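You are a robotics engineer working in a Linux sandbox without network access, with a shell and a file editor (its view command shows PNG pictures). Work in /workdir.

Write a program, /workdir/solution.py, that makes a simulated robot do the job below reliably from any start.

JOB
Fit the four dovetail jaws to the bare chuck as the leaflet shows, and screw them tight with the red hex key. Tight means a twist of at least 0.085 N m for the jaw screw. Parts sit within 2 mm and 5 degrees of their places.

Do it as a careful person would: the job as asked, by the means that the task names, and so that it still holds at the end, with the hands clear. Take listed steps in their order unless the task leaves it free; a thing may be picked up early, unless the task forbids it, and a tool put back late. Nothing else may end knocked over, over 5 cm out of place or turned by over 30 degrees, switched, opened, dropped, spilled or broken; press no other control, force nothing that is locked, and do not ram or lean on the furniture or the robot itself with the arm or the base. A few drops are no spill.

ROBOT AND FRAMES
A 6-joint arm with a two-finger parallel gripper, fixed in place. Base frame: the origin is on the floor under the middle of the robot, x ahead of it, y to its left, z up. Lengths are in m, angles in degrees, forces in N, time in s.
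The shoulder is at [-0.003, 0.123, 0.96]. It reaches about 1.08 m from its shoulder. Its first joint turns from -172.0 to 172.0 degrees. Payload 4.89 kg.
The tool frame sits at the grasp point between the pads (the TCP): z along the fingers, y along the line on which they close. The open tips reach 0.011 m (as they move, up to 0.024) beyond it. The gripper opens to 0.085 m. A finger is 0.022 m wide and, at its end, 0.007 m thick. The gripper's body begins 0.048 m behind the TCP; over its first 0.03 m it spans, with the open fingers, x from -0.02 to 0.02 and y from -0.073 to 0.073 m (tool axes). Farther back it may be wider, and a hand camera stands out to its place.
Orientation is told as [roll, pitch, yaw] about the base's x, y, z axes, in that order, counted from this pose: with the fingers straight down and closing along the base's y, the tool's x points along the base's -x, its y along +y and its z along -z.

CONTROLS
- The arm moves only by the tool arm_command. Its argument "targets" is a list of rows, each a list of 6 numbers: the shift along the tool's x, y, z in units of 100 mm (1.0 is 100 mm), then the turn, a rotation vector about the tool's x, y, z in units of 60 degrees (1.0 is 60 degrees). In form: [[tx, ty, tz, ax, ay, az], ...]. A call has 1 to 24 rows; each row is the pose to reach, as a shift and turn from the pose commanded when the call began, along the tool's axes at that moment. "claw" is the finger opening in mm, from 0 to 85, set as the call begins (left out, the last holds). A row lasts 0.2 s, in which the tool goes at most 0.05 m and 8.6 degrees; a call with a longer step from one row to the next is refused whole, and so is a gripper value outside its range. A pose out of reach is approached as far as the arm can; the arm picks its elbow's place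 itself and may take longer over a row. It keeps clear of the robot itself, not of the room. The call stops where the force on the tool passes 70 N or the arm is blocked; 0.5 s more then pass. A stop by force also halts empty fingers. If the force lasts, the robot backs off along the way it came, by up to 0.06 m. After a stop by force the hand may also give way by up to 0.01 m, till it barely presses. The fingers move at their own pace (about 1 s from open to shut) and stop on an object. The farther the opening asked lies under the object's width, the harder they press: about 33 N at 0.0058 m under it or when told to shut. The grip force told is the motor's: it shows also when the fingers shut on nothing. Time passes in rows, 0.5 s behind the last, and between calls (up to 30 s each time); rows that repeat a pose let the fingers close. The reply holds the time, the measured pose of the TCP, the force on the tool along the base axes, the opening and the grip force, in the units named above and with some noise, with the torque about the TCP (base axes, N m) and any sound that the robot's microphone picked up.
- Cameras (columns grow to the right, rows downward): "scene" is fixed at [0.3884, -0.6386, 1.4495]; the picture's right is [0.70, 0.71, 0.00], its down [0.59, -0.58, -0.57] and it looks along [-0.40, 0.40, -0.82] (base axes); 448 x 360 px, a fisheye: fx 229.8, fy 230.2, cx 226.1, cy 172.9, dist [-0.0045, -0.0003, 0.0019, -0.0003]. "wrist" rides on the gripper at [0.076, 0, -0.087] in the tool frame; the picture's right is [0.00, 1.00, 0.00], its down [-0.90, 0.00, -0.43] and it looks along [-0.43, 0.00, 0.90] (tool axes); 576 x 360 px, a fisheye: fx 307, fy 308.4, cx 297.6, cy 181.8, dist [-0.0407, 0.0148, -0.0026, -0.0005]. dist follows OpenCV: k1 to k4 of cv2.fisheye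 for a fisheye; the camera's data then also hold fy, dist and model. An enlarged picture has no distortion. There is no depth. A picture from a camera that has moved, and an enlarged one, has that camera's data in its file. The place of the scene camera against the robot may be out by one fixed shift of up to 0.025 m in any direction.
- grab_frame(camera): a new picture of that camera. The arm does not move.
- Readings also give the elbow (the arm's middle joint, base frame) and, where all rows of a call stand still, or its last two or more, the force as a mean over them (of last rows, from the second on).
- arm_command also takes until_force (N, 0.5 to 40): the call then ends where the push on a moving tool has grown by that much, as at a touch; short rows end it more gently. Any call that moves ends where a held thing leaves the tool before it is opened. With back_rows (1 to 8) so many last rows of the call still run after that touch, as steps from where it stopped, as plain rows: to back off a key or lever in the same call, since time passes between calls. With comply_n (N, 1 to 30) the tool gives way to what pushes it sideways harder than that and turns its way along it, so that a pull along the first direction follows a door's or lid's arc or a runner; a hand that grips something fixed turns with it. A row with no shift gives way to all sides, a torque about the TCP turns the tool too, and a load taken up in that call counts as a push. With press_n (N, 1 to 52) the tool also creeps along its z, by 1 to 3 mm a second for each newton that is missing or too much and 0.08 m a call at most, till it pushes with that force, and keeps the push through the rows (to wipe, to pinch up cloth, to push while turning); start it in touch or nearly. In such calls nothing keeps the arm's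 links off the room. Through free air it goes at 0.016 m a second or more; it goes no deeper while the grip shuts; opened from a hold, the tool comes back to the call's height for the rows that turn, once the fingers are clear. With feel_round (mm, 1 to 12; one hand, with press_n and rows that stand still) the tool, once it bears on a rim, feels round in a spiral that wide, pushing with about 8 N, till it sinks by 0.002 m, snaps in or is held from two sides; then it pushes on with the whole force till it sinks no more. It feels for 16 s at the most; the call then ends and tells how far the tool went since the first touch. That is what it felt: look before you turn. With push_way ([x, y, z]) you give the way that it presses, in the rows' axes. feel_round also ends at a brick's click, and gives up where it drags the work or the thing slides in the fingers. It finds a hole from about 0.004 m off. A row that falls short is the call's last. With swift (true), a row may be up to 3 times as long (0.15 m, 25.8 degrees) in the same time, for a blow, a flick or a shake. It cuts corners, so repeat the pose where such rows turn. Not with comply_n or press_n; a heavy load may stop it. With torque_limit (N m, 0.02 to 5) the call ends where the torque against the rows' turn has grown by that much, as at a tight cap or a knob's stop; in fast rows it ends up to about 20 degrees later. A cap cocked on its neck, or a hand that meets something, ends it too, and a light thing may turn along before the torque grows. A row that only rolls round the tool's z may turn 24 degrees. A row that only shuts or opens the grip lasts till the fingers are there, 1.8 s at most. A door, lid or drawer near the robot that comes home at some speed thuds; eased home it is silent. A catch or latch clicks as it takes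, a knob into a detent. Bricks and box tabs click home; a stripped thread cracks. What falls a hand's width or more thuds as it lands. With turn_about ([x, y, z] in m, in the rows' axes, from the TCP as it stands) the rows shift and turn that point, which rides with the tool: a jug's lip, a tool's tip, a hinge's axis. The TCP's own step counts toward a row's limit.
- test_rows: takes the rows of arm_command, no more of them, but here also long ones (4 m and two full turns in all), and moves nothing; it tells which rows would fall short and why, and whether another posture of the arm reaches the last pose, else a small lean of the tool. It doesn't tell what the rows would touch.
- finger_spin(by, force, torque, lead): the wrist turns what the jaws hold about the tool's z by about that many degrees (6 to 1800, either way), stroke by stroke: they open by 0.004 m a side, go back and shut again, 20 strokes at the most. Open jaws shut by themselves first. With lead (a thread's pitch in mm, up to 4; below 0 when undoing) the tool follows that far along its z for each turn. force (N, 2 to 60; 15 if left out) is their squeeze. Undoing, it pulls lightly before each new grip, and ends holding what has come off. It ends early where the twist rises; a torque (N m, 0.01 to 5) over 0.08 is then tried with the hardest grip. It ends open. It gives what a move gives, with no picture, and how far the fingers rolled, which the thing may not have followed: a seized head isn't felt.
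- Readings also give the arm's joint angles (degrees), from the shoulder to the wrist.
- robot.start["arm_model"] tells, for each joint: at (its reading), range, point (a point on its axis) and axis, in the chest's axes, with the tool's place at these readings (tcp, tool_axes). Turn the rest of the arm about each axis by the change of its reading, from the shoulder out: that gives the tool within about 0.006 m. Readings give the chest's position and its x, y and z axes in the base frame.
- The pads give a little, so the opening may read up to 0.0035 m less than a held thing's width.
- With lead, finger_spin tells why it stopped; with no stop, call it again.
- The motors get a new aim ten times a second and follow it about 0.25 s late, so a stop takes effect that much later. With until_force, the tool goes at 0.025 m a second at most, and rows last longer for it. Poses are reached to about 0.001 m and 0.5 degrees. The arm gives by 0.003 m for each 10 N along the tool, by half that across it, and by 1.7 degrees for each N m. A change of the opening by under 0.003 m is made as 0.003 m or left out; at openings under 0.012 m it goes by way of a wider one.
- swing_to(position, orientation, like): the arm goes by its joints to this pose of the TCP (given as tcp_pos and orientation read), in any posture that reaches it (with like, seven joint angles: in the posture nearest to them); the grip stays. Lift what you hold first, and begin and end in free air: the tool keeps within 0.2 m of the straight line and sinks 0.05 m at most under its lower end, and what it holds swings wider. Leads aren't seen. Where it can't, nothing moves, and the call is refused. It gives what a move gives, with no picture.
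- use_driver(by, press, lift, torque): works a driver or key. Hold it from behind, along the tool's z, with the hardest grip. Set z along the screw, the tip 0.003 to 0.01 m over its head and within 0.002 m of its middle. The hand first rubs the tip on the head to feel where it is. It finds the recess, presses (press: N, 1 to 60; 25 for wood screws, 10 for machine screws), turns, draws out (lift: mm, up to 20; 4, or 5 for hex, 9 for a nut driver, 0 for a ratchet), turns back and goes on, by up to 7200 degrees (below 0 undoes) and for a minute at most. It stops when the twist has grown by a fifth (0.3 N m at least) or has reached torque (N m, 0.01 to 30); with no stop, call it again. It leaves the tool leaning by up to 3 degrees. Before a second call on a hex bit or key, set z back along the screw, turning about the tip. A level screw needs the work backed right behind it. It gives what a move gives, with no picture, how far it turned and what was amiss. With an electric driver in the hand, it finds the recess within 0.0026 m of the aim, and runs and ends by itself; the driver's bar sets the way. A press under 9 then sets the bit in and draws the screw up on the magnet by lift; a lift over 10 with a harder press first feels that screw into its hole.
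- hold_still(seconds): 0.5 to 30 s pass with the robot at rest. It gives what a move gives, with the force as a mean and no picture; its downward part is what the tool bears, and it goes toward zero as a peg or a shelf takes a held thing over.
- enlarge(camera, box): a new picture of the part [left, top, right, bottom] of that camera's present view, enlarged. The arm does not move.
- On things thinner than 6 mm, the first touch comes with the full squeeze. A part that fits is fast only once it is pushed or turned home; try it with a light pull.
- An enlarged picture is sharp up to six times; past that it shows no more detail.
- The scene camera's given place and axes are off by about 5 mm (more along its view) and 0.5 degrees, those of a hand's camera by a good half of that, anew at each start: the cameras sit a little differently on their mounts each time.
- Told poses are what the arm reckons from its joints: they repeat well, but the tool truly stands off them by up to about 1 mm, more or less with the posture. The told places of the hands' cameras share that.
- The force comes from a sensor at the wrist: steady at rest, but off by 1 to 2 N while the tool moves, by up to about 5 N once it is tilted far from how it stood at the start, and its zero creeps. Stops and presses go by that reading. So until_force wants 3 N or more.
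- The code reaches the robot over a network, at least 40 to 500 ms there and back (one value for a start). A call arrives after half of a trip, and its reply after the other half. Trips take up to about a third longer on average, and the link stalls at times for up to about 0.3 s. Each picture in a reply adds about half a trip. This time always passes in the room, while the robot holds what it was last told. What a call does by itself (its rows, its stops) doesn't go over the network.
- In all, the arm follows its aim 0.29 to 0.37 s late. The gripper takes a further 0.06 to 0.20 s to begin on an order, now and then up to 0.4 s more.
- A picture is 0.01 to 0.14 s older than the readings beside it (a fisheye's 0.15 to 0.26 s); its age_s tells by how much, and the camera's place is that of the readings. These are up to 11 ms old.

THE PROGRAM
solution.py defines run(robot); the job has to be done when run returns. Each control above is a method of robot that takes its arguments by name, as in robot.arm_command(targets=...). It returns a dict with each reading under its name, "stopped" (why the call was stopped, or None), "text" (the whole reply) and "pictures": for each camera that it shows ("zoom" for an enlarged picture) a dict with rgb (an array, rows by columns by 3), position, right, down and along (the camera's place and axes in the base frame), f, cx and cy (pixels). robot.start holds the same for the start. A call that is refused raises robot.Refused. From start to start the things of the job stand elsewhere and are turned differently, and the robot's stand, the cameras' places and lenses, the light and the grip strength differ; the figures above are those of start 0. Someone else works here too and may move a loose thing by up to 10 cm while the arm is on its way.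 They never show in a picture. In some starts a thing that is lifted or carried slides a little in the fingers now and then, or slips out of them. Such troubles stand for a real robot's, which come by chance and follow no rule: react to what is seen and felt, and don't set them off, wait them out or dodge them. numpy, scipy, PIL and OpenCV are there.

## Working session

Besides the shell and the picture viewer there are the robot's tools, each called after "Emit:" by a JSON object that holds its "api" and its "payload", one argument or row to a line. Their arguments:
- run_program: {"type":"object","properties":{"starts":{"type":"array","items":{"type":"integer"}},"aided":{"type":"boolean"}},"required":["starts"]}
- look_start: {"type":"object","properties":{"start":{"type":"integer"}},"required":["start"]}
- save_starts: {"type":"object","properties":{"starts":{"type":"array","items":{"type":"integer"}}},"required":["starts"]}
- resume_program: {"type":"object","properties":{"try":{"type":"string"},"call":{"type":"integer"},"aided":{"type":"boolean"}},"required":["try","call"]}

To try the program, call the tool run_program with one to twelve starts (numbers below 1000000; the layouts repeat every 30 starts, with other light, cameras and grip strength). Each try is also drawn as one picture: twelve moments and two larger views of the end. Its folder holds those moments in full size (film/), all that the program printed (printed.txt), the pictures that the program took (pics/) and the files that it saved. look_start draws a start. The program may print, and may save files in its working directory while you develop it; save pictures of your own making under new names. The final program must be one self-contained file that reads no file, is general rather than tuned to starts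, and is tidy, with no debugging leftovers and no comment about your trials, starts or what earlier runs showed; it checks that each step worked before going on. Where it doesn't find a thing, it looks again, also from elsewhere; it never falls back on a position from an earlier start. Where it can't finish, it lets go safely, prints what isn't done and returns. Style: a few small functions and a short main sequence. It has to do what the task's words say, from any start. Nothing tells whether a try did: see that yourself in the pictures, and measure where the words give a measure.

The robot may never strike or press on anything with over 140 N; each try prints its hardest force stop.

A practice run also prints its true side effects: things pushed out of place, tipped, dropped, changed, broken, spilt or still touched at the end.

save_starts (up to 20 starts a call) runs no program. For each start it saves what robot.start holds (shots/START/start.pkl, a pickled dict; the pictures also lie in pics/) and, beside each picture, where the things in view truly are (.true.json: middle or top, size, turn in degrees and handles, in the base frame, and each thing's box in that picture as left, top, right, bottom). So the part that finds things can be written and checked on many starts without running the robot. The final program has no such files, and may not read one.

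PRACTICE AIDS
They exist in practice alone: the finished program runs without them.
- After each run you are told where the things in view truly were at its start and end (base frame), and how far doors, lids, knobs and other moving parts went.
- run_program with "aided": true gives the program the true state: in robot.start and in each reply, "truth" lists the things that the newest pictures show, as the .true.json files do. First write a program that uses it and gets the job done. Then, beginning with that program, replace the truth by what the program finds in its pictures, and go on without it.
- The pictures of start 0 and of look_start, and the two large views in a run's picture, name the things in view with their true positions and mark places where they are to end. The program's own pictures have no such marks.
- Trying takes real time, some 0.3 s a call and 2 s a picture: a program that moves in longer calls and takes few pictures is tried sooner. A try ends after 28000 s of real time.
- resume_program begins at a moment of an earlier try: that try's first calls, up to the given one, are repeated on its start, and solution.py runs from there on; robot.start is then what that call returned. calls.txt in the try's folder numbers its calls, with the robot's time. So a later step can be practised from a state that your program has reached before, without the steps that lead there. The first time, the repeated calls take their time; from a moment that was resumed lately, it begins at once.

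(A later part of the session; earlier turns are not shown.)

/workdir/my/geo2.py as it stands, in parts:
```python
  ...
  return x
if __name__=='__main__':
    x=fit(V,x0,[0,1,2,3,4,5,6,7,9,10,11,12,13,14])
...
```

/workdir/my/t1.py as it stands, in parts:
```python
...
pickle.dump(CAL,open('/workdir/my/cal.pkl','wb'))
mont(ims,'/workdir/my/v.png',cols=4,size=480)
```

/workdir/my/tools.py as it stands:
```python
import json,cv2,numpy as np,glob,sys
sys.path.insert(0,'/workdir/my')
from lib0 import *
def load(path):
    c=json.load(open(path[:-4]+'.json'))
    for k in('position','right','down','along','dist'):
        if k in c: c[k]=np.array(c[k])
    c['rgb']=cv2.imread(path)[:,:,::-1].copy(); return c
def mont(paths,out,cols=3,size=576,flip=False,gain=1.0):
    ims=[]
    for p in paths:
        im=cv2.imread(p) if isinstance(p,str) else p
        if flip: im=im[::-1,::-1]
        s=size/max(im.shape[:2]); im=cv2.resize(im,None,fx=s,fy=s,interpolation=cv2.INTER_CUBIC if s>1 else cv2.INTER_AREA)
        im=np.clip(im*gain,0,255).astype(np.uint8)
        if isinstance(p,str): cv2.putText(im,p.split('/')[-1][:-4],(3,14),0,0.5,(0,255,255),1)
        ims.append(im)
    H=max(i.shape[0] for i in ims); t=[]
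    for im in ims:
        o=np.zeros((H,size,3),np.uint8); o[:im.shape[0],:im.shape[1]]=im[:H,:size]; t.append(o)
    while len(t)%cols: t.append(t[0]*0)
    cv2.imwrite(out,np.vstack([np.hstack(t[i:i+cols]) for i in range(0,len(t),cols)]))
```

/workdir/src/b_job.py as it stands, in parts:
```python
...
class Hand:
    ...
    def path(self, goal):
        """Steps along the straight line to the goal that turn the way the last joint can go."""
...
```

```bash
cd /workdir; ls runs/013_start5; grep -n '^##\|!!' runs/013_start5/log.txt | cut -c1-330 | head -150
```

```text
calls.txt
film
film.png
log.txt
pics
printed.txt
solution.py
4:## 3 t2 find_chuck 0.834 0.761 <780.5 225.3 818.0 0.0 0.0 -0.1>
16:## 14 t21 calibrate 0.793 <781.0 224.5 818.0 0.0 0.0 -0.0> <0.3 0.3 1.5 0.1 -0.2 -0.0>
20:## 17 t26 limits 0.264 (0.000 0.240)
22:## 18 t26 read_key 0.789 <900.6 20.4 850.0 0.0 0.0 84.2>
24:## 19 t26 read_jaw (0.240 0.190 0.920 0.130) <796.9 390.3 740.0 0.0 0.0 -119.2>
26:## 20 t26 read_jaw (0.900 0.280 0.290 0.890) <837.4 364.7 740.0 0.0 0.0 -1.8>
28:## 21 t26 read_jaw (0.180 0.120 0.180 0.180) <801.9 -94.4 740.0 0.0 0.0 18.8>
30:## 22 t26 read_jaw (0.190 0.310 0.300 0.140) <958.1 -58.1 740.0 0.0 0.0 171.9>
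34:## 25 t32 read_jaw (0.320 0.180 0.840 0.250) <649.6 111.7 740.0 0.0 0.0 -130.7>
36:## 26 t32 read_jaw (0.920 0.300 0.250 0.920) <555.4 308.7 740.0 0.0 0.0 15.3>
37:## 26 t32 plan 1.123 <649.6 111.7 740.0 0.0 0.0 -130.7> 24 0 (-3.954 36.752 0.470)
40:## 28 t37 read_jaw (0.290 0.140 0.870 0.210) <649.2 111.4 740.0 0.0 0.0 -130.6>
46:34 arm {'claw': 0, 'n': 1} t46.7 p[0.6329, 0.0934, 0.7792] o[0.0, 0.3, -40.7] F[-0.5, 0.0, 0.8] T[-0.06, 0.01, 0.01] w0.0127 g21.9 j6 36.5 !! mean force: [-0.55, -0.04, 0.77]
49:## 36 t48 held_jaw 0.929 <-1.4 0.4 -0.1 0.2 0.1 -1.1> <650.8 112.2 840.5 0.1 0.2 -131.7>
52:## 38 t51 held_jaw 0.860 <1.3 0.6 0.2 0.0 0.1 0.2> <781.5 223.1 830.7 0.4 0.0 -90.2>
57:43 arm {'until_force': 4, 'n': 1} t58.1 p[0.78, 0.2007, 0.854] o[-0.1, 0.1, 1.1] F[0.1, 0.1, 0.6] T[-0.04, -0.06, 0.0] w0.0127 g21.9 j6 4.2 !! stopped in row 1: the force on the tool changed by as much as was asked; the commanded pose now lies on the row's line, as far along as the tool got
58:## 43 t58 touch <-0.1 0.5 0.1 -0.0 -0.4 -0.2>
59:44 arm {'press_n': 20, 'n': 4} t59.8 p[0.7801, 0.2008, 0.8531] o[-0.1, -0.1, 1.1] F[-4.1, 1.6, 16.7] T[-0.01, -0.01, -0.02] w0.0127 g22.5 j6 4.2 !! mean force: [-3.29, 0.52, 13.21]
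60:## 44 t60 pressed <-0.2 0.6 1.0 -0.0 -0.6 -0.2>
61:45 arm {'claw': 20, 'n': 1} t61.9 p[0.7801, 0.2008, 0.8531] o[-0.2, -0.1, 1.2] F[-0.3, -0.2, 0.4] T[0.04, -0.07, -0.01] w0.0199 g0.1 j6 4.1 !! mean force: [-0.18, -0.1, 0.41]
65:## 48 t65 seated 0.814 <-1.1 -0.2 0.4 -0.2 0.4 0.2>
66:## 48 t65 plan 1.311 <555.4 308.7 740.0 0.0 0.0 15.3> 24 0 (18.618 93.280 0.496)
69:## 50 t68 read_jaw (0.950 0.310 0.270 0.190) <555.2 308.3 740.0 0.0 0.0 15.4>
75:56 arm {'claw': 0, 'n': 1} t77.8 p[0.5777, 0.3141, 0.7797] o[0.2, 0.3, -74.3] F[-0.3, 0.0, 0.5] T[0.0, -0.11, 0.0] w0.0127 g21.8 j6 92.7 !! mean force: [-0.34, 0.1, 0.53]
78:## 58 t80 held_jaw 0.944 <-0.7 -1.0 0.1 -0.2 0.0 1.2> <555.7 307.5 839.6 -0.2 0.1 16.5>
81:## 60 t83 held_jaw 0.911 <-0.7 -0.8 0.0 -0.1 0.0 -0.0> <781.3 223.1 831.0 -0.4 0.1 89.5>
86:65 arm {'until_force': 4, 'n': 1} t90.0 p[0.7802, 0.2488, 0.8547] o[-0.1, 0.7, -0.9] F[-0.4, -0.4, -1.0] T[-0.04, -0.07, 0.01] w0.0127 g21.8 j6 9.8 !! stopped in row 1: the force on the tool changed by as much as was asked; the commanded pose now lies on the row's line, as far along as the tool got
87:## 65 t90 touch <0.1 -0.5 -0.1 0.3 0.0 0.1>
88:66 arm {'press_n': 20, 'n': 4} t91.7 p[0.7807, 0.2484, 0.8527] o[0.1, 0.4, -1.0] F[-3.7, -3.3, 16.8] T[0.01, -0.07, -0.03] w0.0127 g21.5 j6 9.8 !! mean force: [-3.39, -2.19, 12.92]
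89:## 66 t92 pressed <-0.4 -0.8 1.9 0.1 -0.3 0.2>
90:67 arm {'claw': 20, 'n': 1} t93.8 p[0.7807, 0.2484, 0.8528] o[0.1, 0.4, -1.0] F[-0.4, -0.2, 0.3] T[0.02, -0.09, 0.01] w0.0199 g0.0 j6 9.8 !! mean force: [-0.38, 0.14, 0.25]
94:## 70 t97 seated 0.924 <-1.0 -0.2 -0.1 -0.1 0.4 0.0>
95:## 70 t97 plan 1.156 <796.9 390.3 740.0 0.0 0.0 -119.2> 24 0 (17.591 46.806 0.706)
98:## 72 t99 read_jaw (0.250 0.240 0.870 0.140) <796.6 389.8 740.0 0.0 0.0 -119.0>
104:78 arm {'claw': 0, 'n': 1} t108.5 p[0.7852, 0.3692, 0.7786] o[0.1, 0.2, -29.0] F[-0.5, 0.3, 0.5] T[-0.07, -0.02, -0.01] w0.0127 g21.7 j6 46.4 !! mean force: [-0.41, 0.21, 0.39]
107:## 80 t110 held_jaw 0.945 <-1.8 1.0 0.0 0.1 0.0 -2.2> <797.8 390.8 840.3 0.1 0.1 -121.1>
110:## 82 t115 held_jaw 0.404 <0.1 0.7 0.2 -0.0 -0.1 3.0> <781.0 225.6 831.5 -0.5 -0.3 3.1>
115:87 arm {'until_force': 5, 'n': 1} t124.0 p[0.5733, 0.3849, 0.7843] o[-0.2, 0.3, 92.2] F[-0.4, 0.1, -1.3] T[-0.04, -0.06, 0.01] w0.0132 g22.0 j6 -67.3 !! stopped in row 1: the force on the tool changed by as much as was asked; the commanded pose now lies on the row's line, as far along as the tool got
116:88 arm {'claw': 24, 'n': 1} t125.3 p[0.5733, 0.3849, 0.7845] o[-0.2, 0.3, 92.2] F[-0.4, 0.0, 0.0] T[-0.02, -0.05, 0.01] w0.0245 g0.2 j6 -67.3 !! mean force: [-0.3, -0.02, -0.3]
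118:90 arm {'claw': 24, 'n': 1} t127.9 p[0.5731, 0.3846, 0.8446] o[0.2, 0.2, 92.2] F[-0.5, 0.3, -0.6] T[-0.04, -0.08, -0.01] w0.0245 g0.0 j6 -67.4 !! mean force: [-0.28, 0.24, -0.55]
123:## 94 t135 limits 0.264 (0.000 0.240)
125:## 95 t135 read_key 0.800 <900.4 20.3 850.0 0.0 0.0 84.2>
127:## 96 t135 read_jaw (0.910 0.280 0.250 0.910) <837.4 364.8 740.0 0.0 0.0 -1.8>
129:## 97 t135 read_jaw (0.190 0.310 0.290 0.050) <957.9 -57.6 740.0 0.0 0.0 172.0>
131:## 98 t135 read_jaw (0.190 0.190 0.150 0.100) <801.5 -93.9 740.0 0.0 0.0 18.2>
135:## 101 t140 read_jaw (0.930 0.260 0.300 0.930) <549.8 383.2 740.0 0.0 0.0 10.1>
136:## 101 t140 plan 1.242 <837.4 364.8 740.0 0.0 0.0 -1.8> 24 0 (15.743 -72.477 0.772)
140:## 104 t146 read_jaw (0.930 0.250 0.260 0.930) <837.4 364.1 740.0 0.0 0.0 -1.6>
143:107 arm {'claw': 0, 'n': 1} t152.0 p[0.8612, 0.3633, 0.7786] o[-0.1, 0.0, 88.1] F[-0.4, 0.1, 0.3] T[-0.02, -0.08, 0.03] w0.0127 g22.1 j6 -72.4 !! mean force: [-0.2, 0.02, 0.41]
146:## 109 t154 held_jaw 0.945 <0.2 0.3 -0.2 0.2 0.1 -0.4> <838.4 364.2 839.8 0.2 0.2 -2.1>
150:## 112 t157 held_jaw 0.909 <0.3 -0.0 0.0 0.1 0.0 0.0> <782.1 224.7 830.6 0.6 -0.1 -0.3>
155:117 arm {'claw': 24, 'n': 1} t164.9 p[0.8061, 0.2233, 0.8662] o[-0.5, 0.2, 90.2] F[-0.8, 1.2, 3.5] T[0.08, -0.11, -0.03] w0.024 g0.0 j6 -83.3 !! mean force: [0.25, 0.37, 1.17]
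160:## 121 t172 limits 0.264 (0.000 0.240)
162:## 122 t172 read_key 0.800 <900.5 20.3 850.0 0.0 0.0 84.2>
164:## 123 t172 read_jaw (0.150 0.180 0.180 0.190) <821.0 -29.6 740.0 0.0 0.0 -46.1>
166:## 124 t172 read_jaw (0.130 0.310 0.300 0.050) <957.7 -56.6 740.0 0.0 0.0 177.8>
170:## 127 t176 read_jaw (0.950 0.290 0.300 0.940) <550.2 383.1 740.0 0.0 0.0 10.1>
172:## 128 t176 read_jaw (0.330 0.220 0.180 0.250) <852.1 221.1 740.0 0.0 0.0 -0.4>
176:## 131 t180 read_jaw (0.110 0.070 0.140 0.050) <962.7 146.0 740.0 0.0 0.0 -178.0>
180:## 134 t184 read_jaw (0.270 0.240 0.220 0.190) <869.8 -114.8 740.0 0.0 0.0 83.8>
184:## 137 t187 read_jaw (0.180 0.230 0.170 0.160) <816.9 -92.5 740.0 0.0 0.0 83.2>
186:## 138 t187 read_jaw (0.320 0.140 0.090 0.220) <957.0 -99.7 740.0 0.0 0.0 16.3>
188:## 139 t187 read_jaw (0.290 0.250 0.270 0.280) <856.7 248.5 740.0 0.0 0.0 -6.3>
189:## 139 t187 plan 1.250 <550.2 383.1 740.0 0.0 0.0 10.1> 24 0 (25.088 -75.056 0.533)
192:## 141 t194 read_jaw (0.920 0.290 0.250 0.920) <549.7 382.9 740.0 0.0 0.0 10.1>
196:145 arm {'claw': 0, 'n': 1} t201.0 p[0.573, 0.3866, 0.779] o[-0.4, 0.0, 100.2] F[-0.1, 0.0, 0.2] T[0.01, -0.07, 0.01] w0.0127 g21.7 j6 -75.2 !! mean force: [-0.19, 0.01, 0.39]
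199:## 147 t203 held_jaw 0.873 <0.2 -0.3 -0.2 0.3 0.1 0.1> <549.8 382.8 840.2 0.4 0.2 10.2>
204:152 arm {'claw': 24, 'n': 1} t211.8 p[0.8069, 0.223, 0.8742] o[-0.9, 0.3, 89.8] F[-0.3, 0.4, 0.1] T[-0.05, -0.11, 0.01] w0.0245 g0.3 j6 -82.9 !! mean force: [-0.51, 0.51, 0.27]
209:## 156 t219 limits 0.264 (0.000 0.244)
211:## 157 t219 read_key 0.789 <900.7 20.4 850.0 0.0 0.0 84.2>
213:## 158 t219 read_jaw (0.190 0.310 0.280 0.060) <958.6 -58.0 740.0 0.0 0.0 171.9>
215:## 159 t219 read_jaw (0.220 0.140 0.130 0.190) <802.1 -94.7 740.0 0.0 0.0 19.0>
219:## 162 t224 read_jaw (0.170 0.370 0.280 0.170) <1025.4 99.3 740.0 0.0 0.0 139.2>
223:## 165 t227 read_jaw (0.250 0.210 0.240 0.220) <799.0 -94.6 740.0 0.0 0.0 16.8>
227:## 168 t230 read_jaw (0.230 0.270 0.180 0.210) <941.4 -11.7 740.0 0.0 0.0 128.5>
231:## 171 t234 read_jaw (0.210 0.200 0.090 0.180) <816.8 -92.0 740.0 0.0 0.0 81.0>
233:## 172 t234 read_jaw (0.230 0.300 0.310 0.250) <1007.3 154.3 740.0 0.0 0.0 -95.8>
235:## 173 t234 read_jaw (0.310 0.150 0.100 0.210) <958.1 -99.6 740.0 0.0 0.0 16.5>
236:174 arm {'claw': 24, 'n': 1} t238.7 p[0.5811, 0.1252, 1.0995] o[0.1, -0.2, -0.1] F[-0.1, 0.3, -0.4] T[-0.04, -0.03, 0.02] w0.0235 g0.0 j6 -0.9 !! mean force: [-0.2, 0.3, -0.2]
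239:## 176 t241 limits 0.264 (0.000 0.244)
241:## 177 t241 read_key 0.800 <900.5 20.2 850.0 0.0 0.0 84.2>
243:## 178 t241 read_jaw (0.190 0.310 0.280 0.060) <958.4 -58.1 740.0 0.0 0.0 172.0>
245:## 179 t241 read_jaw (0.180 0.120 0.180 0.160) <801.7 -93.5 740.0 0.0 0.0 17.1>
251:## 184 t248 read_jaw (0.210 0.210 0.230 0.190) <872.6 -88.5 740.0 0.0 0.0 -179.9>
255:## 187 t252 read_jaw (0.240 0.250 0.200 0.220) <941.4 -11.4 740.0 0.0 0.0 128.8>
259:## 190 t256 read_jaw (0.190 0.240 0.150 0.200) <821.0 -94.0 740.0 0.0 0.0 86.3>
261:## 191 t256 read_jaw (0.190 0.310 0.290 0.230) <1027.3 99.4 740.0 0.0 0.0 139.1>
263:## 192 t256 read_jaw (0.310 0.140 0.080 0.190) <958.2 -101.1 740.0 0.0 0.0 14.9>
264:193 arm {'claw': 24, 'n': 1} t260.4 p[0.581, 0.1245, 1.0996] o[0.0, 0.0, 0.1] F[-0.3, 0.0, 0.1] T[-0.01, -0.06, -0.01] w0.0235 g0.0 j6 -1.1 !! mean force: [-0.35, 0.17, -0.06]
267:## 195 t263 limits 0.264 (0.000 0.244)
269:## 196 t263 read_key 0.789 <900.5 20.3 850.0 0.0 0.0 84.2>
271:## 197 t263 read_jaw (0.190 0.340 0.300 0.060) <958.0 -57.4 740.0 0.0 0.0 172.0>
273:## 198 t263 read_jaw (0.220 0.150 0.190 0.180) <801.5 -93.5 740.0 0.0 0.0 17.7>
277:## 201 t268 read_jaw (0.190 0.360 0.310 0.170) <1025.5 99.4 740.0 0.0 0.0 139.0>
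283:## 206 t274 read_jaw (0.250 0.240 0.210 0.190) <867.4 -114.9 740.0 0.0 0.0 80.1>
287:## 209 t277 read_jaw (0.140 0.190 0.110 0.100) <818.2 -92.5 740.0 0.0 0.0 83.9>
289:## 210 t277 read_jaw (0.340 0.080 0.070 0.200) <957.0 -98.9 740.0 0.0 0.0 16.8>
291:## 211 t277 read_jaw (0.220 0.320 0.290 0.230) <1027.0 99.6 740.0 0.0 0.0 139.2>
292:212 arm {'claw': 24, 'n': 1} t282.1 p[0.5816, 0.1236, 1.0992] o[0.1, 0.1, 0.2] F[0.0, 0.2, 0.0] T[-0.02, -0.03, 0.01] w0.024 g0.1 j6 -1.4 !! mean force: [-0.15, 0.01, -0.12]
295:## 214 t284 limits 0.264 (0.000 0.244)
297:## 215 t284 read_key 0.822 <900.3 20.5 850.0 0.0 0.0 84.2>
299:## 216 t284 read_jaw (0.200 0.140 0.190 0.170) <801.5 -94.0 740.0 0.0 0.0 17.1>
301:## 217 t284 read_jaw (0.130 0.310 0.300 0.060) <957.9 -57.6 740.0 0.0 0.0 172.1>
305:## 220 t289 read_jaw (0.170 0.360 0.280 0.190) <1025.6 99.0 740.0 0.0 0.0 139.1>
309:## 223 t292 read_jaw (0.230 0.240 0.230 0.150) <873.1 -95.3 740.0 0.0 0.0 177.5>
313:## 226 t296 read_jaw (0.250 0.260 0.190 0.190) <941.2 -11.3 740.0 0.0 0.0 128.4>
317:## 229 t300 read_jaw (0.190 0.190 0.200 0.120) <826.8 -18.1 740.0 0.0 0.0 -102.8>
319:## 230 t300 read_jaw (0.190 0.290 0.280 0.250) <1026.7 99.1 740.0 0.0 0.0 138.7>
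321:## 231 t300 read_jaw (0.310 0.120 0.060 0.200) <957.0 -99.6 740.0 0.0 0.0 16.6>
324:## 233 t305 limits 0.264 (0.000 0.244)
326:## 234 t305 read_key 0.811 <900.2 20.5 850.0 0.0 0.0 84.2>
331:## 238 t311 read_screw 0.720 0.958 <710.0 36.9 783.0 0.0 0.0 174.2>
337:244 arm {'claw': 0, 'n': 1} t319.8 p[0.7049, 0.0369, 0.802] o[-0.1, 0.2, -6.0] F[0.0, 0.0, -0.3] T[-0.01, -0.02, 0.01] w0.0101 g21.8 j6 -2.7 !! mean force: [-0.14, -0.02, -0.24]
347:254 arm {'until_force': 3, 'n': 1} t333.4 p[0.7809, 0.1797, 0.8628] o[0.0, 0.2, 89.8] F[-0.4, -0.1, 0.9] T[-0.01, -0.1, 0.0] w0.0101 g21.5 j6 -86.1 !! stopped in row 1: the force on the tool changed by as much as was asked; the commanded pose now lies on the row's line, as far along as the tool got
348:## 254 t333 touch <-0.3 0.0 0.2 -0.1 -0.0 -0.0>
349:255 arm {'press_n': 5, 'feel_round': 2.5, 'n': 4} t344.1 p[0.7796, 0.1827, 0.8556] o[-0.2, 0.4, 89.8] F[-0.4, -0.4, 0.6] T[0.03, -0.13, 0.01] w0.0089 g22.0 j6 -85.8 !! mean force: [-1.03, -0.1, 4.52] | the tool went since the first touch: [-0.0011, 0.003, -0.0073] | stopped in row 4: it sank and bears again, or is held from 
350:## 255 t344 felt <-3.3 1.4 7.4 0.1 0.2 -0.0>
351:256 arm {'claw': 17, 'n': 1} t346.1 p[0.7796, 0.1827, 0.8555] o[-0.2, 0.4, 89.8] F[-0.5, -0.4, 0.0] T[0.04, -0.09, 0.01] w0.0168 g0.1 j6 -85.8 !! mean force: [-0.48, -0.3, 0.05]
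354:## 258 t347 read_screw 0.675 0.792 <780.9 185.0 837.0 0.0 0.0 -90.0>
359:## 262 t354 read_screw 0.741 0.958 <755.7 32.9 783.0 0.0 0.0 174.2>
365:268 arm {'claw': 0, 'n': 1} t362.6 p[0.7506, 0.0335, 0.8028] o[-0.1, -0.2, -6.0] F[-0.4, -0.1, 0.3] T[0.01, -0.07, -0.01] w0.0101 g22.0 j6 -2.4 !! mean force: [-0.49, 0.04, 0.16]
377:280 arm {'until_force': 3, 'n': 1} t378.1 p[0.7806, 0.2706, 0.868] o[-0.1, 0.1, -90.1] F[0.0, 0.6, 1.1] T[0.01, -0.1, 0.0] w0.0101 g21.8 j6 100.6 !! stopped in row 1: the force on the tool changed by as much as was asked; the commanded pose now lies on the row's line, as far along as the tool got
378:## 280 t378 touch <0.9 -0.5 -4.2 -0.0 0.3 -0.1>
379:281 arm {'press_n': 5, 'feel_round': 2.5, 'n': 4} t389.3 p[0.7768, 0.2702, 0.8543] o[-0.2, 0.0, -90.1] F[-0.1, -0.2, 1.2] T[0.02, -0.11, 0.01] w0.0101 g22.3 j6 100.7 !! mean force: [-0.25, 1.15, 4.3] | the tool went since the first touch: [-0.0036, -0.0002, -0.0136] | stopped in row 4: it sank and bears again, or is held fro
380:## 281 t389 felt <0.5 -4.3 9.5 0.1 0.2 -0.1>
381:282 arm {'claw': 17, 'n': 1} t391.3 p[0.7769, 0.2701, 0.8543] o[-0.2, 0.0, -90.1] F[-0.4, -0.4, 0.0] T[0.03, -0.09, 0.0] w0.0168 g0.0 j6 100.7 !! mean force: [-0.21, -0.35, 0.16]
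384:## 284 t393 read_screw 0.528 0.542 <778.0 272.0 835.7 0.0 0.0 90.0>
390:## 289 t400 read_screw 0.774 0.958 <801.4 28.5 783.0 0.0 0.0 -5.8>
396:295 arm {'claw': 0, 'n': 1} t408.7 p[0.8063, 0.0283, 0.8023] o[0.1, -0.2, -5.8] F[-0.4, -0.1, 0.3] T[-0.03, -0.09, 0.01] w0.0101 g21.4 j6 -2.4 !! mean force: [-0.44, -0.06, 0.04]
405:304 arm {'until_force': 3, 'n': 1} t419.6 p[0.8252, 0.2244, 0.8553] o[-0.3, -0.5, 0.1] F[-0.1, -0.5, 0.7] T[0.07, -0.06, 0.01] w0.0101 g21.7 j6 6.7 !! stopped in row 1: the force on the tool changed by as much as was asked; the commanded pose now lies on the row's line, as far along as the tool got
406:## 304 t420 touch <0.7 -0.1 8.0 0.4 -0.3 -0.1>
407:305 arm {'claw': 17, 'n': 1} t421.6 p[0.8252, 0.2244, 0.8553] o[-0.3, -0.5, 0.1] F[-0.6, -0.7, 0.0] T[0.08, -0.13, 0.02] w0.0168 g0.1 j6 6.7 !! mean force: [-0.5, -0.63, -0.01]
410:## 307 t423 read_screw 0.456 0.333 <819.1 227.7 836.1 0.0 0.0 -0.0>
415:## 311 t428 read_screw 0.742 0.958 <847.4 24.1 783.0 0.0 0.0 174.2>
421:317 arm {'claw': 0, 'n': 1} t436.5 p[0.842, 0.0252, 0.8021] o[-0.2, 0.2, -5.8] F[-0.3, -0.2, 0.1] T[0.02, -0.07, 0.02] w0.0101 g22.3 j6 -2.2 !! mean force: [-0.47, -0.07, 0.21]
433:329 arm {'until_force': 3, 'n': 1} t451.5 p[0.7358, 0.2244, 0.8552] o[0.0, 0.5, 0.1] F[-0.6, -0.1, 0.8] T[-0.03, -0.11, 0.0] w0.0096 g21.6 j6 7.4 !! stopped in row 1: the force on the tool changed by as much as was asked; the commanded pose now lies on the row's line, as far along as the tool got
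434:## 329 t452 touch <-0.3 -0.2 7.9 -0.2 0.3 -0.1>
435:330 arm {'claw': 17, 'n': 1} t452.8 p[0.7358, 0.2244, 0.8552] o[0.0, 0.5, 0.1] F[-0.4, 0.0, 0.2] T[-0.02, -0.06, -0.01] w0.0175 g0.0 j6 7.4 !! mean force: [-0.49, -0.03, 0.3]
438:## 332 t454 read_screw 0.391 0.250 <741.8 221.1 835.7 0.0 0.0 180.0>
439:## 332 t454 key plan (0.306 1.702 1.703 3.099 3.099 4.495 4.495 5.921 5.892 0.294 1.690 1.690 3.086 3.086 4.482 4.483 5.879 5.909) (-7.706 88.112 0.740)
443:## 335 t459 read_key 0.989 <900.6 20.0 850.0 0.0 0.0 84.3>
448:340 arm {'claw': 0, 'n': 1} t467.9 p[0.9003, 0.0201, 0.8419] o[0.0, 0.0, -95.8] F[-0.7, -0.1, 0.1] T[0.0, -0.15, 0.02] w0.0156 g21.7 j6 88.0 !! mean force: [-0.7, -0.13, 0.14]
459:351 use {'by': 2000, 'press': 10, 'lift': 5, 'torque': 0.15} t541.0 p[0.7792, 0.1855, 0.9359] o[0.1, -0.5, -133.8] F[-0.2, -0.7, -0.9] T[0.08, -0.05, -0.01] w0.0156 g22.0 j6 138.0 !! turned: 570.0
461:353 use {'by': 2000, 'press': 10, 'lift': 5, 'torque': 0.15} t593.9 p[0.7789, 0.1851, 0.939] o[0.2, -1.4, -138.0] F[0.0, -0.4, -0.9] T[0.06, -0.04, -0.01] w0.0156 g22.4 j6 142.4 !! turned: 409.0
463:355 use {'by': 2000, 'press': 10, 'lift': 5, 'torque': 0.15} t643.6 p[0.7798, 0.1842, 0.9331] o[0.3, -2.7, -64.2] F[0.0, 0.9, 0.8] T[0.0, -0.09, -0.25] w0.0161 g21.7 j6 68.9 !! turned: 215.0 | stopped: the twist has grown
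473:365 use {'by': 2000, 'press': 10, 'lift': 5, 'torque': 0.15} t720.1 p[0.7797, 0.2632, 0.9197] o[0.1, -2.8, 2.6] F[-0.5, -0.3, -0.6] T[0.11, -0.19, 0.0] w0.0161 g21.9 j6 7.5 !! mean force: [-0.3, -0.12, 2.0] | turned: 150.0 | stopped: the bit has found no recess
484:376 use {'by': 2000, 'press': 10, 'lift': 5, 'torque': 0.15} t796.0 p[0.8208, 0.2246, 0.9409] o[-0.5, -1.8, -3.3] F[-0.8, -0.5, -0.2] T[0.03, -0.16, -0.01] w0.0161 g22.0 j6 10.3 !! mean force: [-0.8, -0.49, 3.47] | turned: 0.0 | stopped: the bit has found no recess
494:386 use {'by': 2000, 'press': 10, 'lift': 5, 'torque': 0.15} t870.9 p[0.7436, 0.2201, 0.9386] o[0.9, -1.7, 43.9] F[-0.4, -0.2, -0.9] T[0.01, -0.12, -0.01] w0.0161 g22.0 j6 -37.4 !! turned: 0.0 | stopped: the bit has slid off the head
504:396 arm {'until_force': 4, 'n': 1} t885.4 p[0.9003, 0.02, 0.8752] o[0.1, -0.1, -95.7] F[0.2, -0.3, 0.7] T[0.03, -0.1, 0.01] w0.0161 g22.1 j6 88.0 !! stopped in row 1: the force on the tool changed by as much as was asked; the commanded pose now lies on the row's line, as far along as the tool got
505:## 396 t885 key touch <-0.1 0.0 -33.3 -0.1 -0.1 -0.1>
```

View /workdir/runs/013_start5/film.png

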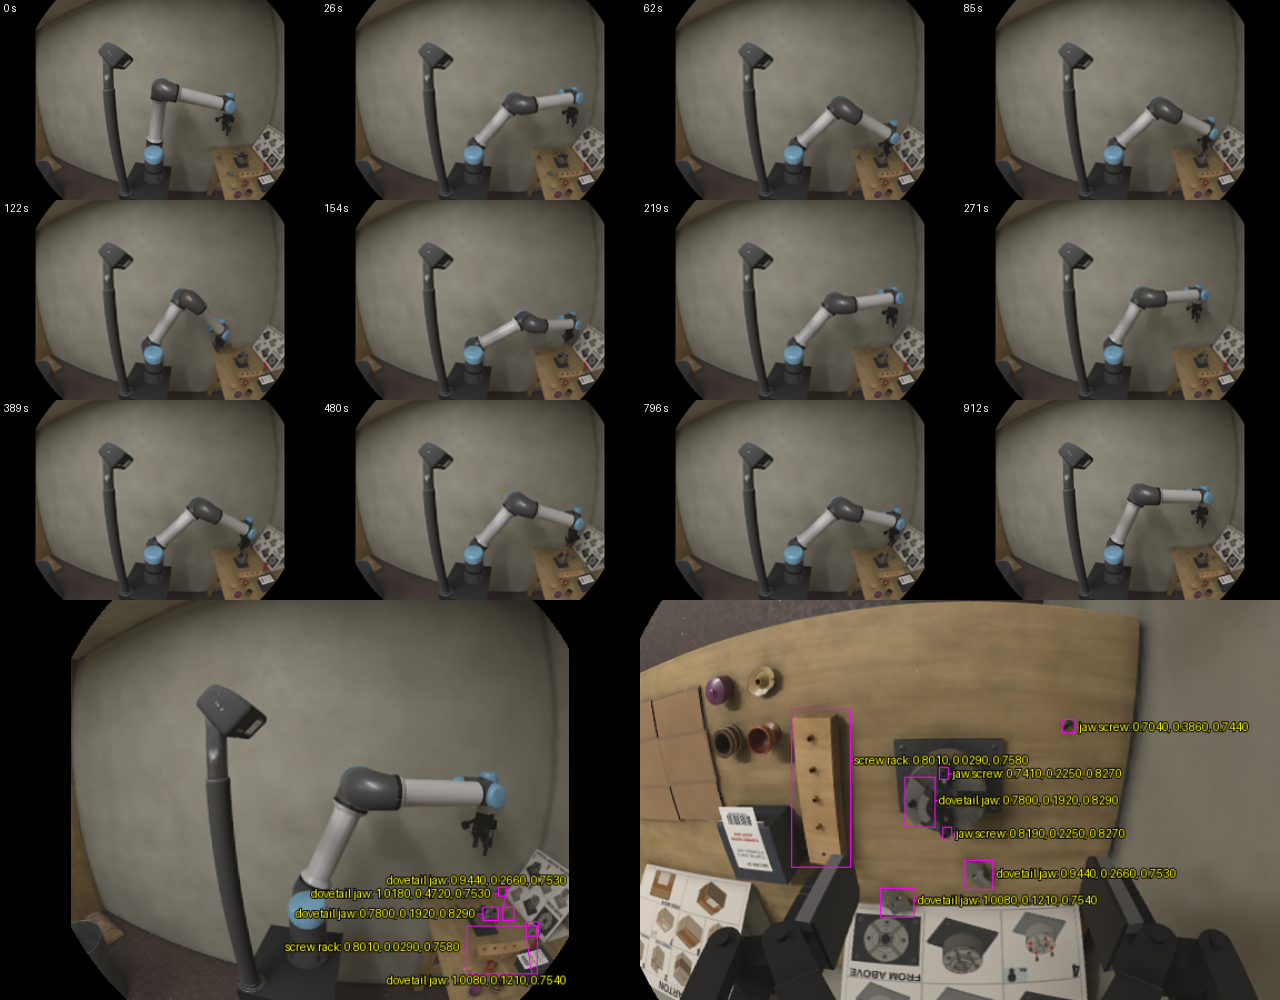

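```bash
cd /workdir; cat > my/lg.py <<'E'
import sys,re
run,a,b=sys.argv[1],int(sys.argv[2]),int(sys.argv[3]); W=int(sys.argv[4]) if len(sys.argv)>4 else 260
import glob; run=glob.glob('/workdir/runs/'+run+'*')[0] if not '_' in run else '/workdir/runs/'+run
for l in open(run+'/log.txt'):
    m=re.match(r'(## )?(\d+)',l)
    if m and a<=int(m[2])<=b:
        l=re.sub(r'mean force: \[[^]]*\]( \| )?','',l); l=l.replace('the force on the tool changed by as much as was asked; the commanded pose now lies on the row\'s line, as far along as the tool got','TOUCH')
        l=re.sub(r"'camera': 'wrist',? ?|'box': \[[^]]*\]",'',l); l=l.replace(', ',',').replace("'",'').replace(' !! \n','\n')
        print(l.rstrip()[:W])
E
python3 my/lg.py 013 81 83 400; python3 my/lg.py 013 109 118 400;  python3 my/lg.py 013 147 153 400; python3 - <<'E'
import sys; sys.path.insert(0,'/workdir/my')
from tools import *
ps=[f'runs/013_start5/pics/{n:03d}_zoom.png' for n in (38,48,60,70,80,82,109,112)]
import os; print([os.path.exists(p) for p in ps], sorted(os.listdir('runs/013_start5/pics'))[::2][15:40])
mont([p for p in ps if os.path.exists(p)],'my/v.png',cols=4,size=480,gain=1.5)
E
```

```text
81 arm {n: 17} t114.8 p[0.806,0.2252,0.8701] o[-0.2,0.7,92.2] F[-0.3,0.4,-1.2] T[-0.07,-0.13,0.0] w0.0137 g21.9 j6 -85.1
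82 enl {} jaw [0.815,0.229,0.847] y2.0 t18 z[0.824,0.87]; jaw [0.78,0.244,0.833] y88.0 t17 z[0.815,0.851]; jaw [0.78,0.192,0.829] y-90.0 t0 z[0.815,0.842]; jaw [0.87,0.363,0.753] y-2.0 t0 z[0.74,0.767]; rack [0.801,0.029,0.758] y-95.0 t0 z[0.74,0.777]; key [0.9,0.019,0.797] y-95.0 t0 z[0.744,0.85]
## 82 t115 held_jaw 0.404 <0.1 0.7 0.2 -0.0 -0.1 3.0> <781.0 225.6 831.5 -0.5 -0.3 3.1>
83 arm {n: 2} t116.6 p[0.8063,0.225,0.9] o[-0.1,0.6,92.2] F[-0.2,0.4,-1.4] T[-0.06,-0.04,-0.01] w0.0137 g21.5 j6 -85.2
109 enl {} jaw [0.582,0.389,0.753] y10.0 t0 z[0.74,0.767]; jaw [0.78,0.244,0.833] y88.0 t18 z[0.814,0.851]; jaw [0.78,0.192,0.829] y-90.0 t0 z[0.815,0.842]; jaw [0.871,0.363,0.853] y-2.0 t0 z[0.84,0.867]; key [0.9,0.019,0.797] y-95.0 t0 z[0.744,0.85]; rack [0.801,0.029,0.758] y-95.0 t0 z[0.74,0.777]
## 109 t154 held_jaw 0.945 <0.2 0.3 -0.2 0.2 0.1 -0.4> <838.4 364.2 839.8 0.2 0.2 -2.1>
110 arm {n: 2} t155.3 p[0.8292,0.3492,0.879] o[-0.1,0.0,88.1] F[-0.5,0.2,-1.4] T[-0.03,-0.07,0.01] w0.0127 g21.9 j6 -72.8
111 arm {n: 5} t157.2 p[0.8053,0.2242,0.8694] o[-0.3,-0.2,89.9] F[2.2,1.3,-1.3] T[-0.04,-0.17,-0.04] w0.0127 g22.1 j6 -83.2
112 enl {} jaw [0.582,0.389,0.753] y10.0 t0 z[0.74,0.767]; jaw [0.78,0.242,0.831] y86.0 t10 z[0.815,0.848]; jaw [0.78,0.192,0.829] y-90.0 t0 z[0.815,0.842]; jaw [0.815,0.224,0.844] y0.0 t0 z[0.83,0.858]; rack [0.801,0.029,0.758] y-95.0 t0 z[0.74,0.777]; key [0.9,0.019,0.797] y-95.0 t0 z[0.744,0.85]
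## 112 t157 held_jaw 0.909 <0.3 -0.0 0.0 0.1 0.0 0.0> <782.1 224.7 830.6 0.6 -0.1 -0.3>
113 arm {n: 2} t158.9 p[0.8055,0.224,0.8666] o[-0.6,0.7,90.4] F[4.8,-0.1,7.3] T[0.01,-0.13,-0.01] w0.0127 g21.8 j6 -83.4
114 arm {n: 2} t160.2 p[0.8057,0.2236,0.8662] o[-0.5,0.4,90.0] F[9.2,-1.4,13.5] T[0.05,-0.2,-0.02] w0.0127 g21.9 j6 -83.1
115 arm {n: 2} t161.5 p[0.8058,0.2236,0.8657] o[-0.7,0.5,90.1] F[10.8,-5.6,20.6] T[0.02,-0.18,0.07] w0.0127 g21.5 j6 -83.2
116 arm {n: 2} t162.8 p[0.806,0.2234,0.8654] o[-0.6,0.2,90.2] F[15.6,-6.8,26.8] T[-0.02,-0.24,0.09] w0.0127 g22.0 j6 -83.3
117 arm {claw: 24,n: 1} t164.9 p[0.8061,0.2233,0.8662] o[-0.5,0.2,90.2] F[-0.8,1.2,3.5] T[0.08,-0.11,-0.03] w0.024 g0.0 j6 -83.3
118 arm {claw: 85,n: 2} t166.9 p[0.7996,0.2272,0.8825] o[0.8,0.3,90.1] F[-0.4,-0.1,-0.3] T[-0.01,-0.08,-0.01] w0.0852 g0.0 j6 -83.0
147 enl {} jaw [0.582,0.389,0.854] y10.0 t0 z[0.84,0.867]; jaw [0.78,0.242,0.831] y88.0 t11 z[0.814,0.848]; jaw [0.78,0.192,0.829] y-90.0 t0 z[0.815,0.842]; jaw [0.818,0.217,0.831] y-3.0 t13 z[0.81,0.852]; rack [0.801,0.029,0.758] y-95.0 t0 z[0.74,0.777]
## 147 t203 held_jaw 0.873 <0.2 -0.3 -0.2 0.3 0.1 0.1> <549.8 382.8 840.2 0.4 0.2 10.2>
148 arm {n: 9} t205.7 p[0.8053,0.2238,0.8749] o[-0.3,0.1,89.9] F[-1.8,2.5,8.4] T[0.17,-0.01,0.03] w0.0113 g21.7 j6 -83.1
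149 arm {n: 2} t207.0 p[0.8054,0.2237,0.8745] o[-0.8,0.2,89.9] F[-1.1,0.6,16.1] T[0.21,0.02,0.03] w0.0113 g21.9 j6 -83.0
150 arm {n: 2} t208.3 p[0.8053,0.2237,0.8744] o[-1.0,0.2,89.8] F[0.2,-1.5,23.4] T[0.22,0.02,0.04] w0.0113 g22.5 j6 -82.9
151 arm {n: 2} t209.6 p[0.8054,0.2236,0.8741] o[-0.9,0.3,89.7] F[1.2,-3.8,30.4] T[0.21,0.0,0.03] w0.0113 g22.2 j6 -82.8
152 arm {claw: 24,n: 1} t211.8 p[0.8069,0.223,0.8742] o[-0.9,0.3,89.8] F[-0.3,0.4,0.1] T[-0.05,-0.11,0.01] w0.0245 g0.3 j6 -82.9
153 arm {claw: 85,n: 2} t213.8 p[0.8017,0.226,0.8833] o[0.3,0.8,89.8] F[-0.5,0.0,-0.3] T[0.02,-0.08,0.0] w0.0852 g0.2 j6 -82.5
[False, False, False, False, False, False, False, False] ['029_wrist.json', '030_zoom.json', '031_zoom.json', '033_zoom.json', '043_zoom.json', '046_zoom.json', '058_zoom.json', '061_zoom.json', '071_zoom.json', '073_zoom.json', '086_zoom.json', '088_zoom.json', '098_zoom.json', '101_zoom.json', '115_wrist.json', '116_zoom.json', '117_zoom.json', '118_zoom.json', '120_zoom.json', '122_wrist.json', '123_zoom.json', '127_zoom.json', '133_zoom.json', '136_zoom.json', '147_wrist.json']Traceback (most recent call last):
  File "<stdin>", line 5, in <module>
  File "/workdir/my/tools.py", line 18, in mont
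    H=max(i.shape[0] for i in ims); t=[]
ValueError: max() iterable argument is empty
```

```bash
cd /workdir; cat > my/pv.py <<'E'
import sys,re,os,glob
sys.path.insert(0,'/workdir/my')
from tools import *
def picmap(run):
    calls=[int(l.split()[0]) for l in open(run+'/log.txt') if re.match(r'\d+ (enl|gra)',l)]
    pics=[p for p in sorted(glob.glob(run+'/pics/*.png'),key=lambda p:int(os.path.basename(p).split('_')[0])) if not os.path.basename(p).startswith('000')]
    return dict(zip(calls,pics[-len(calls):]))
def rundir(r): return glob.glob('/workdir/runs/'+r+'*')[0] if not '_' in r else '/workdir/runs/'+r
if __name__=='__main__':
    # pv.py cols size run:a-b run:c,d
    cols,size=int(sys.argv[1]),int(sys.argv[2]); ims=[]
    for spec in sys.argv[3:]:
        r,cs=spec.split(':'); m=picmap(rundir(r))
        for c in cs.split(','):
            a,b=(c.split('-')*2)[:2] if '-' in c else (c,c)
            for k in m:
                if int(a)<=k<=int(b):
                    im=cv2.imread(m[k]); im=np.clip(im*(110/max(60,im.mean())),0,255).astype(np.uint8); cv2.putText(im,f"{r.split('start')[-1]}:{k}",(4,26),0,0.9,(0,255,255),2); ims.append(im)
    mont(ims,'/workdir/my/v.png',cols=cols,size=size)
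E
python3 my/lg.py 013 238 258 330 | sed 's/jaw \[[^;]*; //g'; python3 my/lg.py 013 346 356 200 | grep -v enl;  python3 my/lg.py 013 395 402 300| sed 's/jaw \[[^;]*; //g'; python3 my/pv.py 5 384 013:38,48,60,70,238-258,289-307,335-356,390-396
```

```text
238 enl {} screw [0.709,0.037,0.774] y175.0 t0 z[0.765,0.783]; screw [0.755,0.033,0.774] y175.0 t0 z[0.765,0.783]; screw [0.801,0.
## 238 t311 read_screw 0.720 0.958 <710.0 36.9 783.0 0.0 0.0 174.2>
239 arm {n: 3} t313.1 p[0.705,0.0377,0.8138] o[0.3,0.0,-5.7] F[-0.1,0.0,0.2] T[-0.01,-0.02,0.01] w0.0199 g0.0 j6 -3.0
240 arm {n: 2} t314.4 p[0.7048,0.037,0.814] o[-0.2,-0.1,-5.7] F[-0.4,0.0,0.2] T[-0.01,-0.07,0.01] w0.0199 g0.1 j6 -2.9
241 arm {n: 2} t315.6 p[0.7059,0.0371,0.814] o[0.3,0.0,-5.7] F[-0.7,0.0,0.2] T[-0.03,-0.12,0.02] w0.0199 g0.1 j6 -3.1
242 arm {n: 2} t316.9 p[0.7048,0.0379,0.8143] o[-0.1,0.2,-6.0] F[-0.5,-0.1,-0.3] T[-0.01,-0.11,0.02] w0.0199 g0.1 j6 -2.6
243 arm {until_force: 8,n: 1} t318.3 p[0.7049,0.0368,0.8021] o[-0.1,0.2,-6.0] F[-0.1,0.0,-0.4] T[-0.01,-0.03,0.02] w0.0199 g0.1 j6 -2.7
244 arm {claw: 0,n: 1} t319.8 p[0.7049,0.0369,0.802] o[-0.1,0.2,-6.0] F[0.0,0.0,-0.3] T[-0.01,-0.02,0.01] w0.0101 g21.8 j6 -2.7
245 arm {n: 2} t321.1 p[0.7048,0.0369,0.8264] o[-0.1,0.2,-6.0] F[-0.5,-0.2,-0.4] T[0.02,-0.07,0.01] w0.0101 g21.6 j6 -2.6
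246 enl {} screw [0.709,0.037,0.799] y175.0 t0 z[0.79,0.808]; screw [0.755,0.033,0.774] y175.0 t0 z[0.765,0.783]; screw [0.801,0.0
247 arm {n: 3} t322.9 p[0.7048,0.0369,0.8905] o[-0.1,0.2,-6.0] F[-0.4,0.0,-0.5] T[-0.01,-0.06,-0.02] w0.0101 g21.9 j6 -2.6
248 arm {n: 2} t324.2 p[0.7046,0.0371,0.9103] o[-0.1,0.2,-6.0] F[-0.4,0.0,-0.3] T[-0.03,-0.07,-0.01] w0.0101 g22.0 j6 -2.6
249 arm {n: 14} t327.9 p[0.7807,0.1798,0.9098] o[-0.5,0.1,89.8] F[-0.6,-0.2,-0.1] T[0.02,-0.11,0.0] w0.0101 g22.0 j6 -86.1
250 arm {n: 2} t329.2 p[0.7806,0.1799,0.8901] o[0.0,0.2,89.8] F[-0.2,-0.1,0.3] T[-0.01,-0.04,0.0] w0.0101 g21.9 j6 -86.1
251 arm {n: 2} t330.4 p[0.781,0.1785,0.8669] o[0.0,0.2,89.8] F[-0.5,-0.3,0.0] T[0.01,-0.08,0.01] w0.0101 g22.1 j6 -86.2
252 arm {n: 2} t331.7 p[0.781,0.1797,0.8669] o[0.0,0.2,89.8] F[-0.3,-0.3,-0.4] T[0.01,-0.05,0.0] w0.0101 g22.3 j6 -86.1
253 enl {} screw [0.781,0.184,0.839] y-89.0 t0 z[0.83,0.848]; screw [0.755,0.033,0.774] y175.0 t0 z[0.765,0.783]; screw [0.801,0.0
254 arm {until_force: 3,n: 1} t333.4 p[0.7809,0.1797,0.8628] o[0.0,0.2,89.8] F[-0.4,-0.1,0.9] T[-0.01,-0.1,0.0] w0.0101 g21.5 j6 -86.1 !! stopped in row 1: TOUCH
## 254 t333 touch <-0.3 0.0 0.2 -0.1 -0.0 -0.0>
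255 arm {press_n: 5,feel_round: 2.5,n: 4} t344.1 p[0.7796,0.1827,0.8556] o[-0.2,0.4,89.8] F[-0.4,-0.4,0.6] T[0.03,-0.13,0.01] w0.0089 g22.0 j6 -85.8 !! the tool went since the first touch: [-0.0011,0.003,-0.0073] | stopped in row 4: it sank and bears again,or is held from two sides; the commanded pose is now the measured one
## 255 t344 felt <-3.3 1.4 7.4 0.1 0.2 -0.0>
256 arm {claw: 17,n: 1} t346.1 p[0.7796,0.1827,0.8555] o[-0.2,0.4,89.8] F[-0.5,-0.4,0.0] T[0.04,-0.09,0.01] w0.0168 g0.1 j6 -85.8
257 arm {n: 2} t347.4 p[0.7797,0.1827,0.8854] o[-0.2,0.4,89.8] F[-0.6,0.2,-0.3] T[-0.04,-0.11,-0.01] w0.0168 g0.1 j6 -85.8
258 enl {} screw [0.78,0.186,0.827] y-59.0 t0 z[0.818,0.836]; screw [0.755,0.033,0.774] y175.0 t0 z[0.765,0.783]; screw [0.801,0.0
## 258 t347 read_screw 0.675 0.792 <780.9 185.0 837.0 0.0 0.0 -90.0>
346 arm {n: 2} t480.5 p[0.7807,0.1845,0.955] o[0.0,-0.1,90.1] F[-0.6,-0.5,-0.3] T[0.05,-0.12,0.0] w0.0156 g22.2 j6 -86.1
347 arm {n: 2} t481.8 p[0.7817,0.1837,0.9386] o[0.0,0.5,89.6] F[-0.5,-0.4,-0.2] T[0.04,-0.07,0.01] w0.0156 g22.2 j6 -85.5
348 arm {n: 2} t483.1 p[0.7806,0.1846,0.9387] o[0.0,-0.1,90.1] F[-0.3,-0.3,-0.1] T[0.02,-0.05,0.01] w0.0156 g21.5 j6 -86.1
349 arm {n: 2} t484.4 p[0.7809,0.1847,0.9394] o[0.0,-0.1,90.1] F[-0.5,-0.3,-0.3] T[0.02,-0.1,0.01] w0.0156 g22.3 j6 -86.1
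351 use {by: 2000,press: 10,lift: 5,torque: 0.15} t541.0 p[0.7792,0.1855,0.9359] o[0.1,-0.5,-133.8] F[-0.2,-0.7,-0.9] T[0.08,-0.05,-0.01] w0.0156 g22.0 j6 138.0 !! turned: 570.0
352 arm {n: 2} t542.3 p[0.778,0.184,0.9362] o[0.0,0.2,-133.8] F[-0.3,-0.5,-0.8] T[0.07,-0.08,0.01] w0.0156 g22.0 j6 137.7
353 use {by: 2000,press: 10,lift: 5,torque: 0.15} t593.9 p[0.7789,0.1851,0.939] o[0.2,-1.4,-138.0] F[0.0,-0.4,-0.9] T[0.06,-0.04,-0.01] w0.0156 g22.4 j6 142.4 !! turned: 409.0
354 arm {n: 2} t595.2 p[0.7771,0.1836,0.9391] o[-0.1,0.0,-138.0] F[-0.4,-0.2,-0.7] T[0.0,-0.07,0.01] w0.0156 g21.9 j6 141.9
355 use {by: 2000,press: 10,lift: 5,torque: 0.15} t643.6 p[0.7798,0.1842,0.9331] o[0.3,-2.7,-64.2] F[0.0,0.9,0.8] T[0.0,-0.09,-0.25] w0.0161 g21.7 j6 68.9 !! turned: 215.0 | stopped: the twist has gro
395 enl {} screw [0.78,0.186,0.823] y-67.0 t0 z[0.814,0.832]; screw [0.704,0.386,0.744] y67.0 t78 z[0.
396 arm {until_force: 4,n: 1} t885.4 p[0.9003,0.02,0.8752] o[0.1,-0.1,-95.7] F[0.2,-0.3,0.7] T[0.03,-0.1,0.01] w0.0161 g22.1 j6 88.0 !! stopped in row 1: TOUCH
## 396 t885 key touch <-0.1 0.0 -33.3 -0.1 -0.1 -0.1>
397 arm {press_n: 6,feel_round: 4,n: 4} t902.9 p[0.8997,0.0198,0.8729] o[0.8,0.1,-96.8] F[1.4,-1.0,6.6] T[0.07,-0.3,-0.04] w0.0161 g21.4 j6 89.0 !! the tool went since the first touch: [-0.0003,-0.0002,-0.0025]
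## 397 t903 key felt <-0.4 -0.6 -31.0 -0.8 0.1 1.0>
398 arm {claw: 30,n: 1} t904.8 p[0.8996,0.0198,0.8729] o[0.8,0.1,-96.8] F[-0.4,-0.1,-0.4] T[0.02,-0.08,-0.01] w0.03 g0.1 j6 89.0
399 arm {n: 3} t906.3 p[0.899,0.0197,0.9294] o[0.2,0.0,-95.7] F[-0.3,-0.5,-0.7] T[0.04,-0.1,-0.01] w0.03 g0.0 j6 87.9
400 arm {n: 2} t907.6 p[0.899,0.0199,0.9326] o[0.7,0.1,-96.7] F[-0.6,-0.5,-0.4] T[0.03,-0.11,0.0] w0.03 g0.0 j6 88.8
401 arm {claw: 85,n: 14} t911.3 p[0.6812,0.255,1.1007] o[-0.1,-0.1,-0.1] F[-0.1,-0.4,-0.3] T[0.03,-0.05,-0.01] w0.0852 g0.1 j6 10.9
402 gra {} screw [0.704,0.386,0.744] y67.0 t78 z[0.735,0.753]; screw [0.819,0.225,0.827] y158.0 t0 z[0
```

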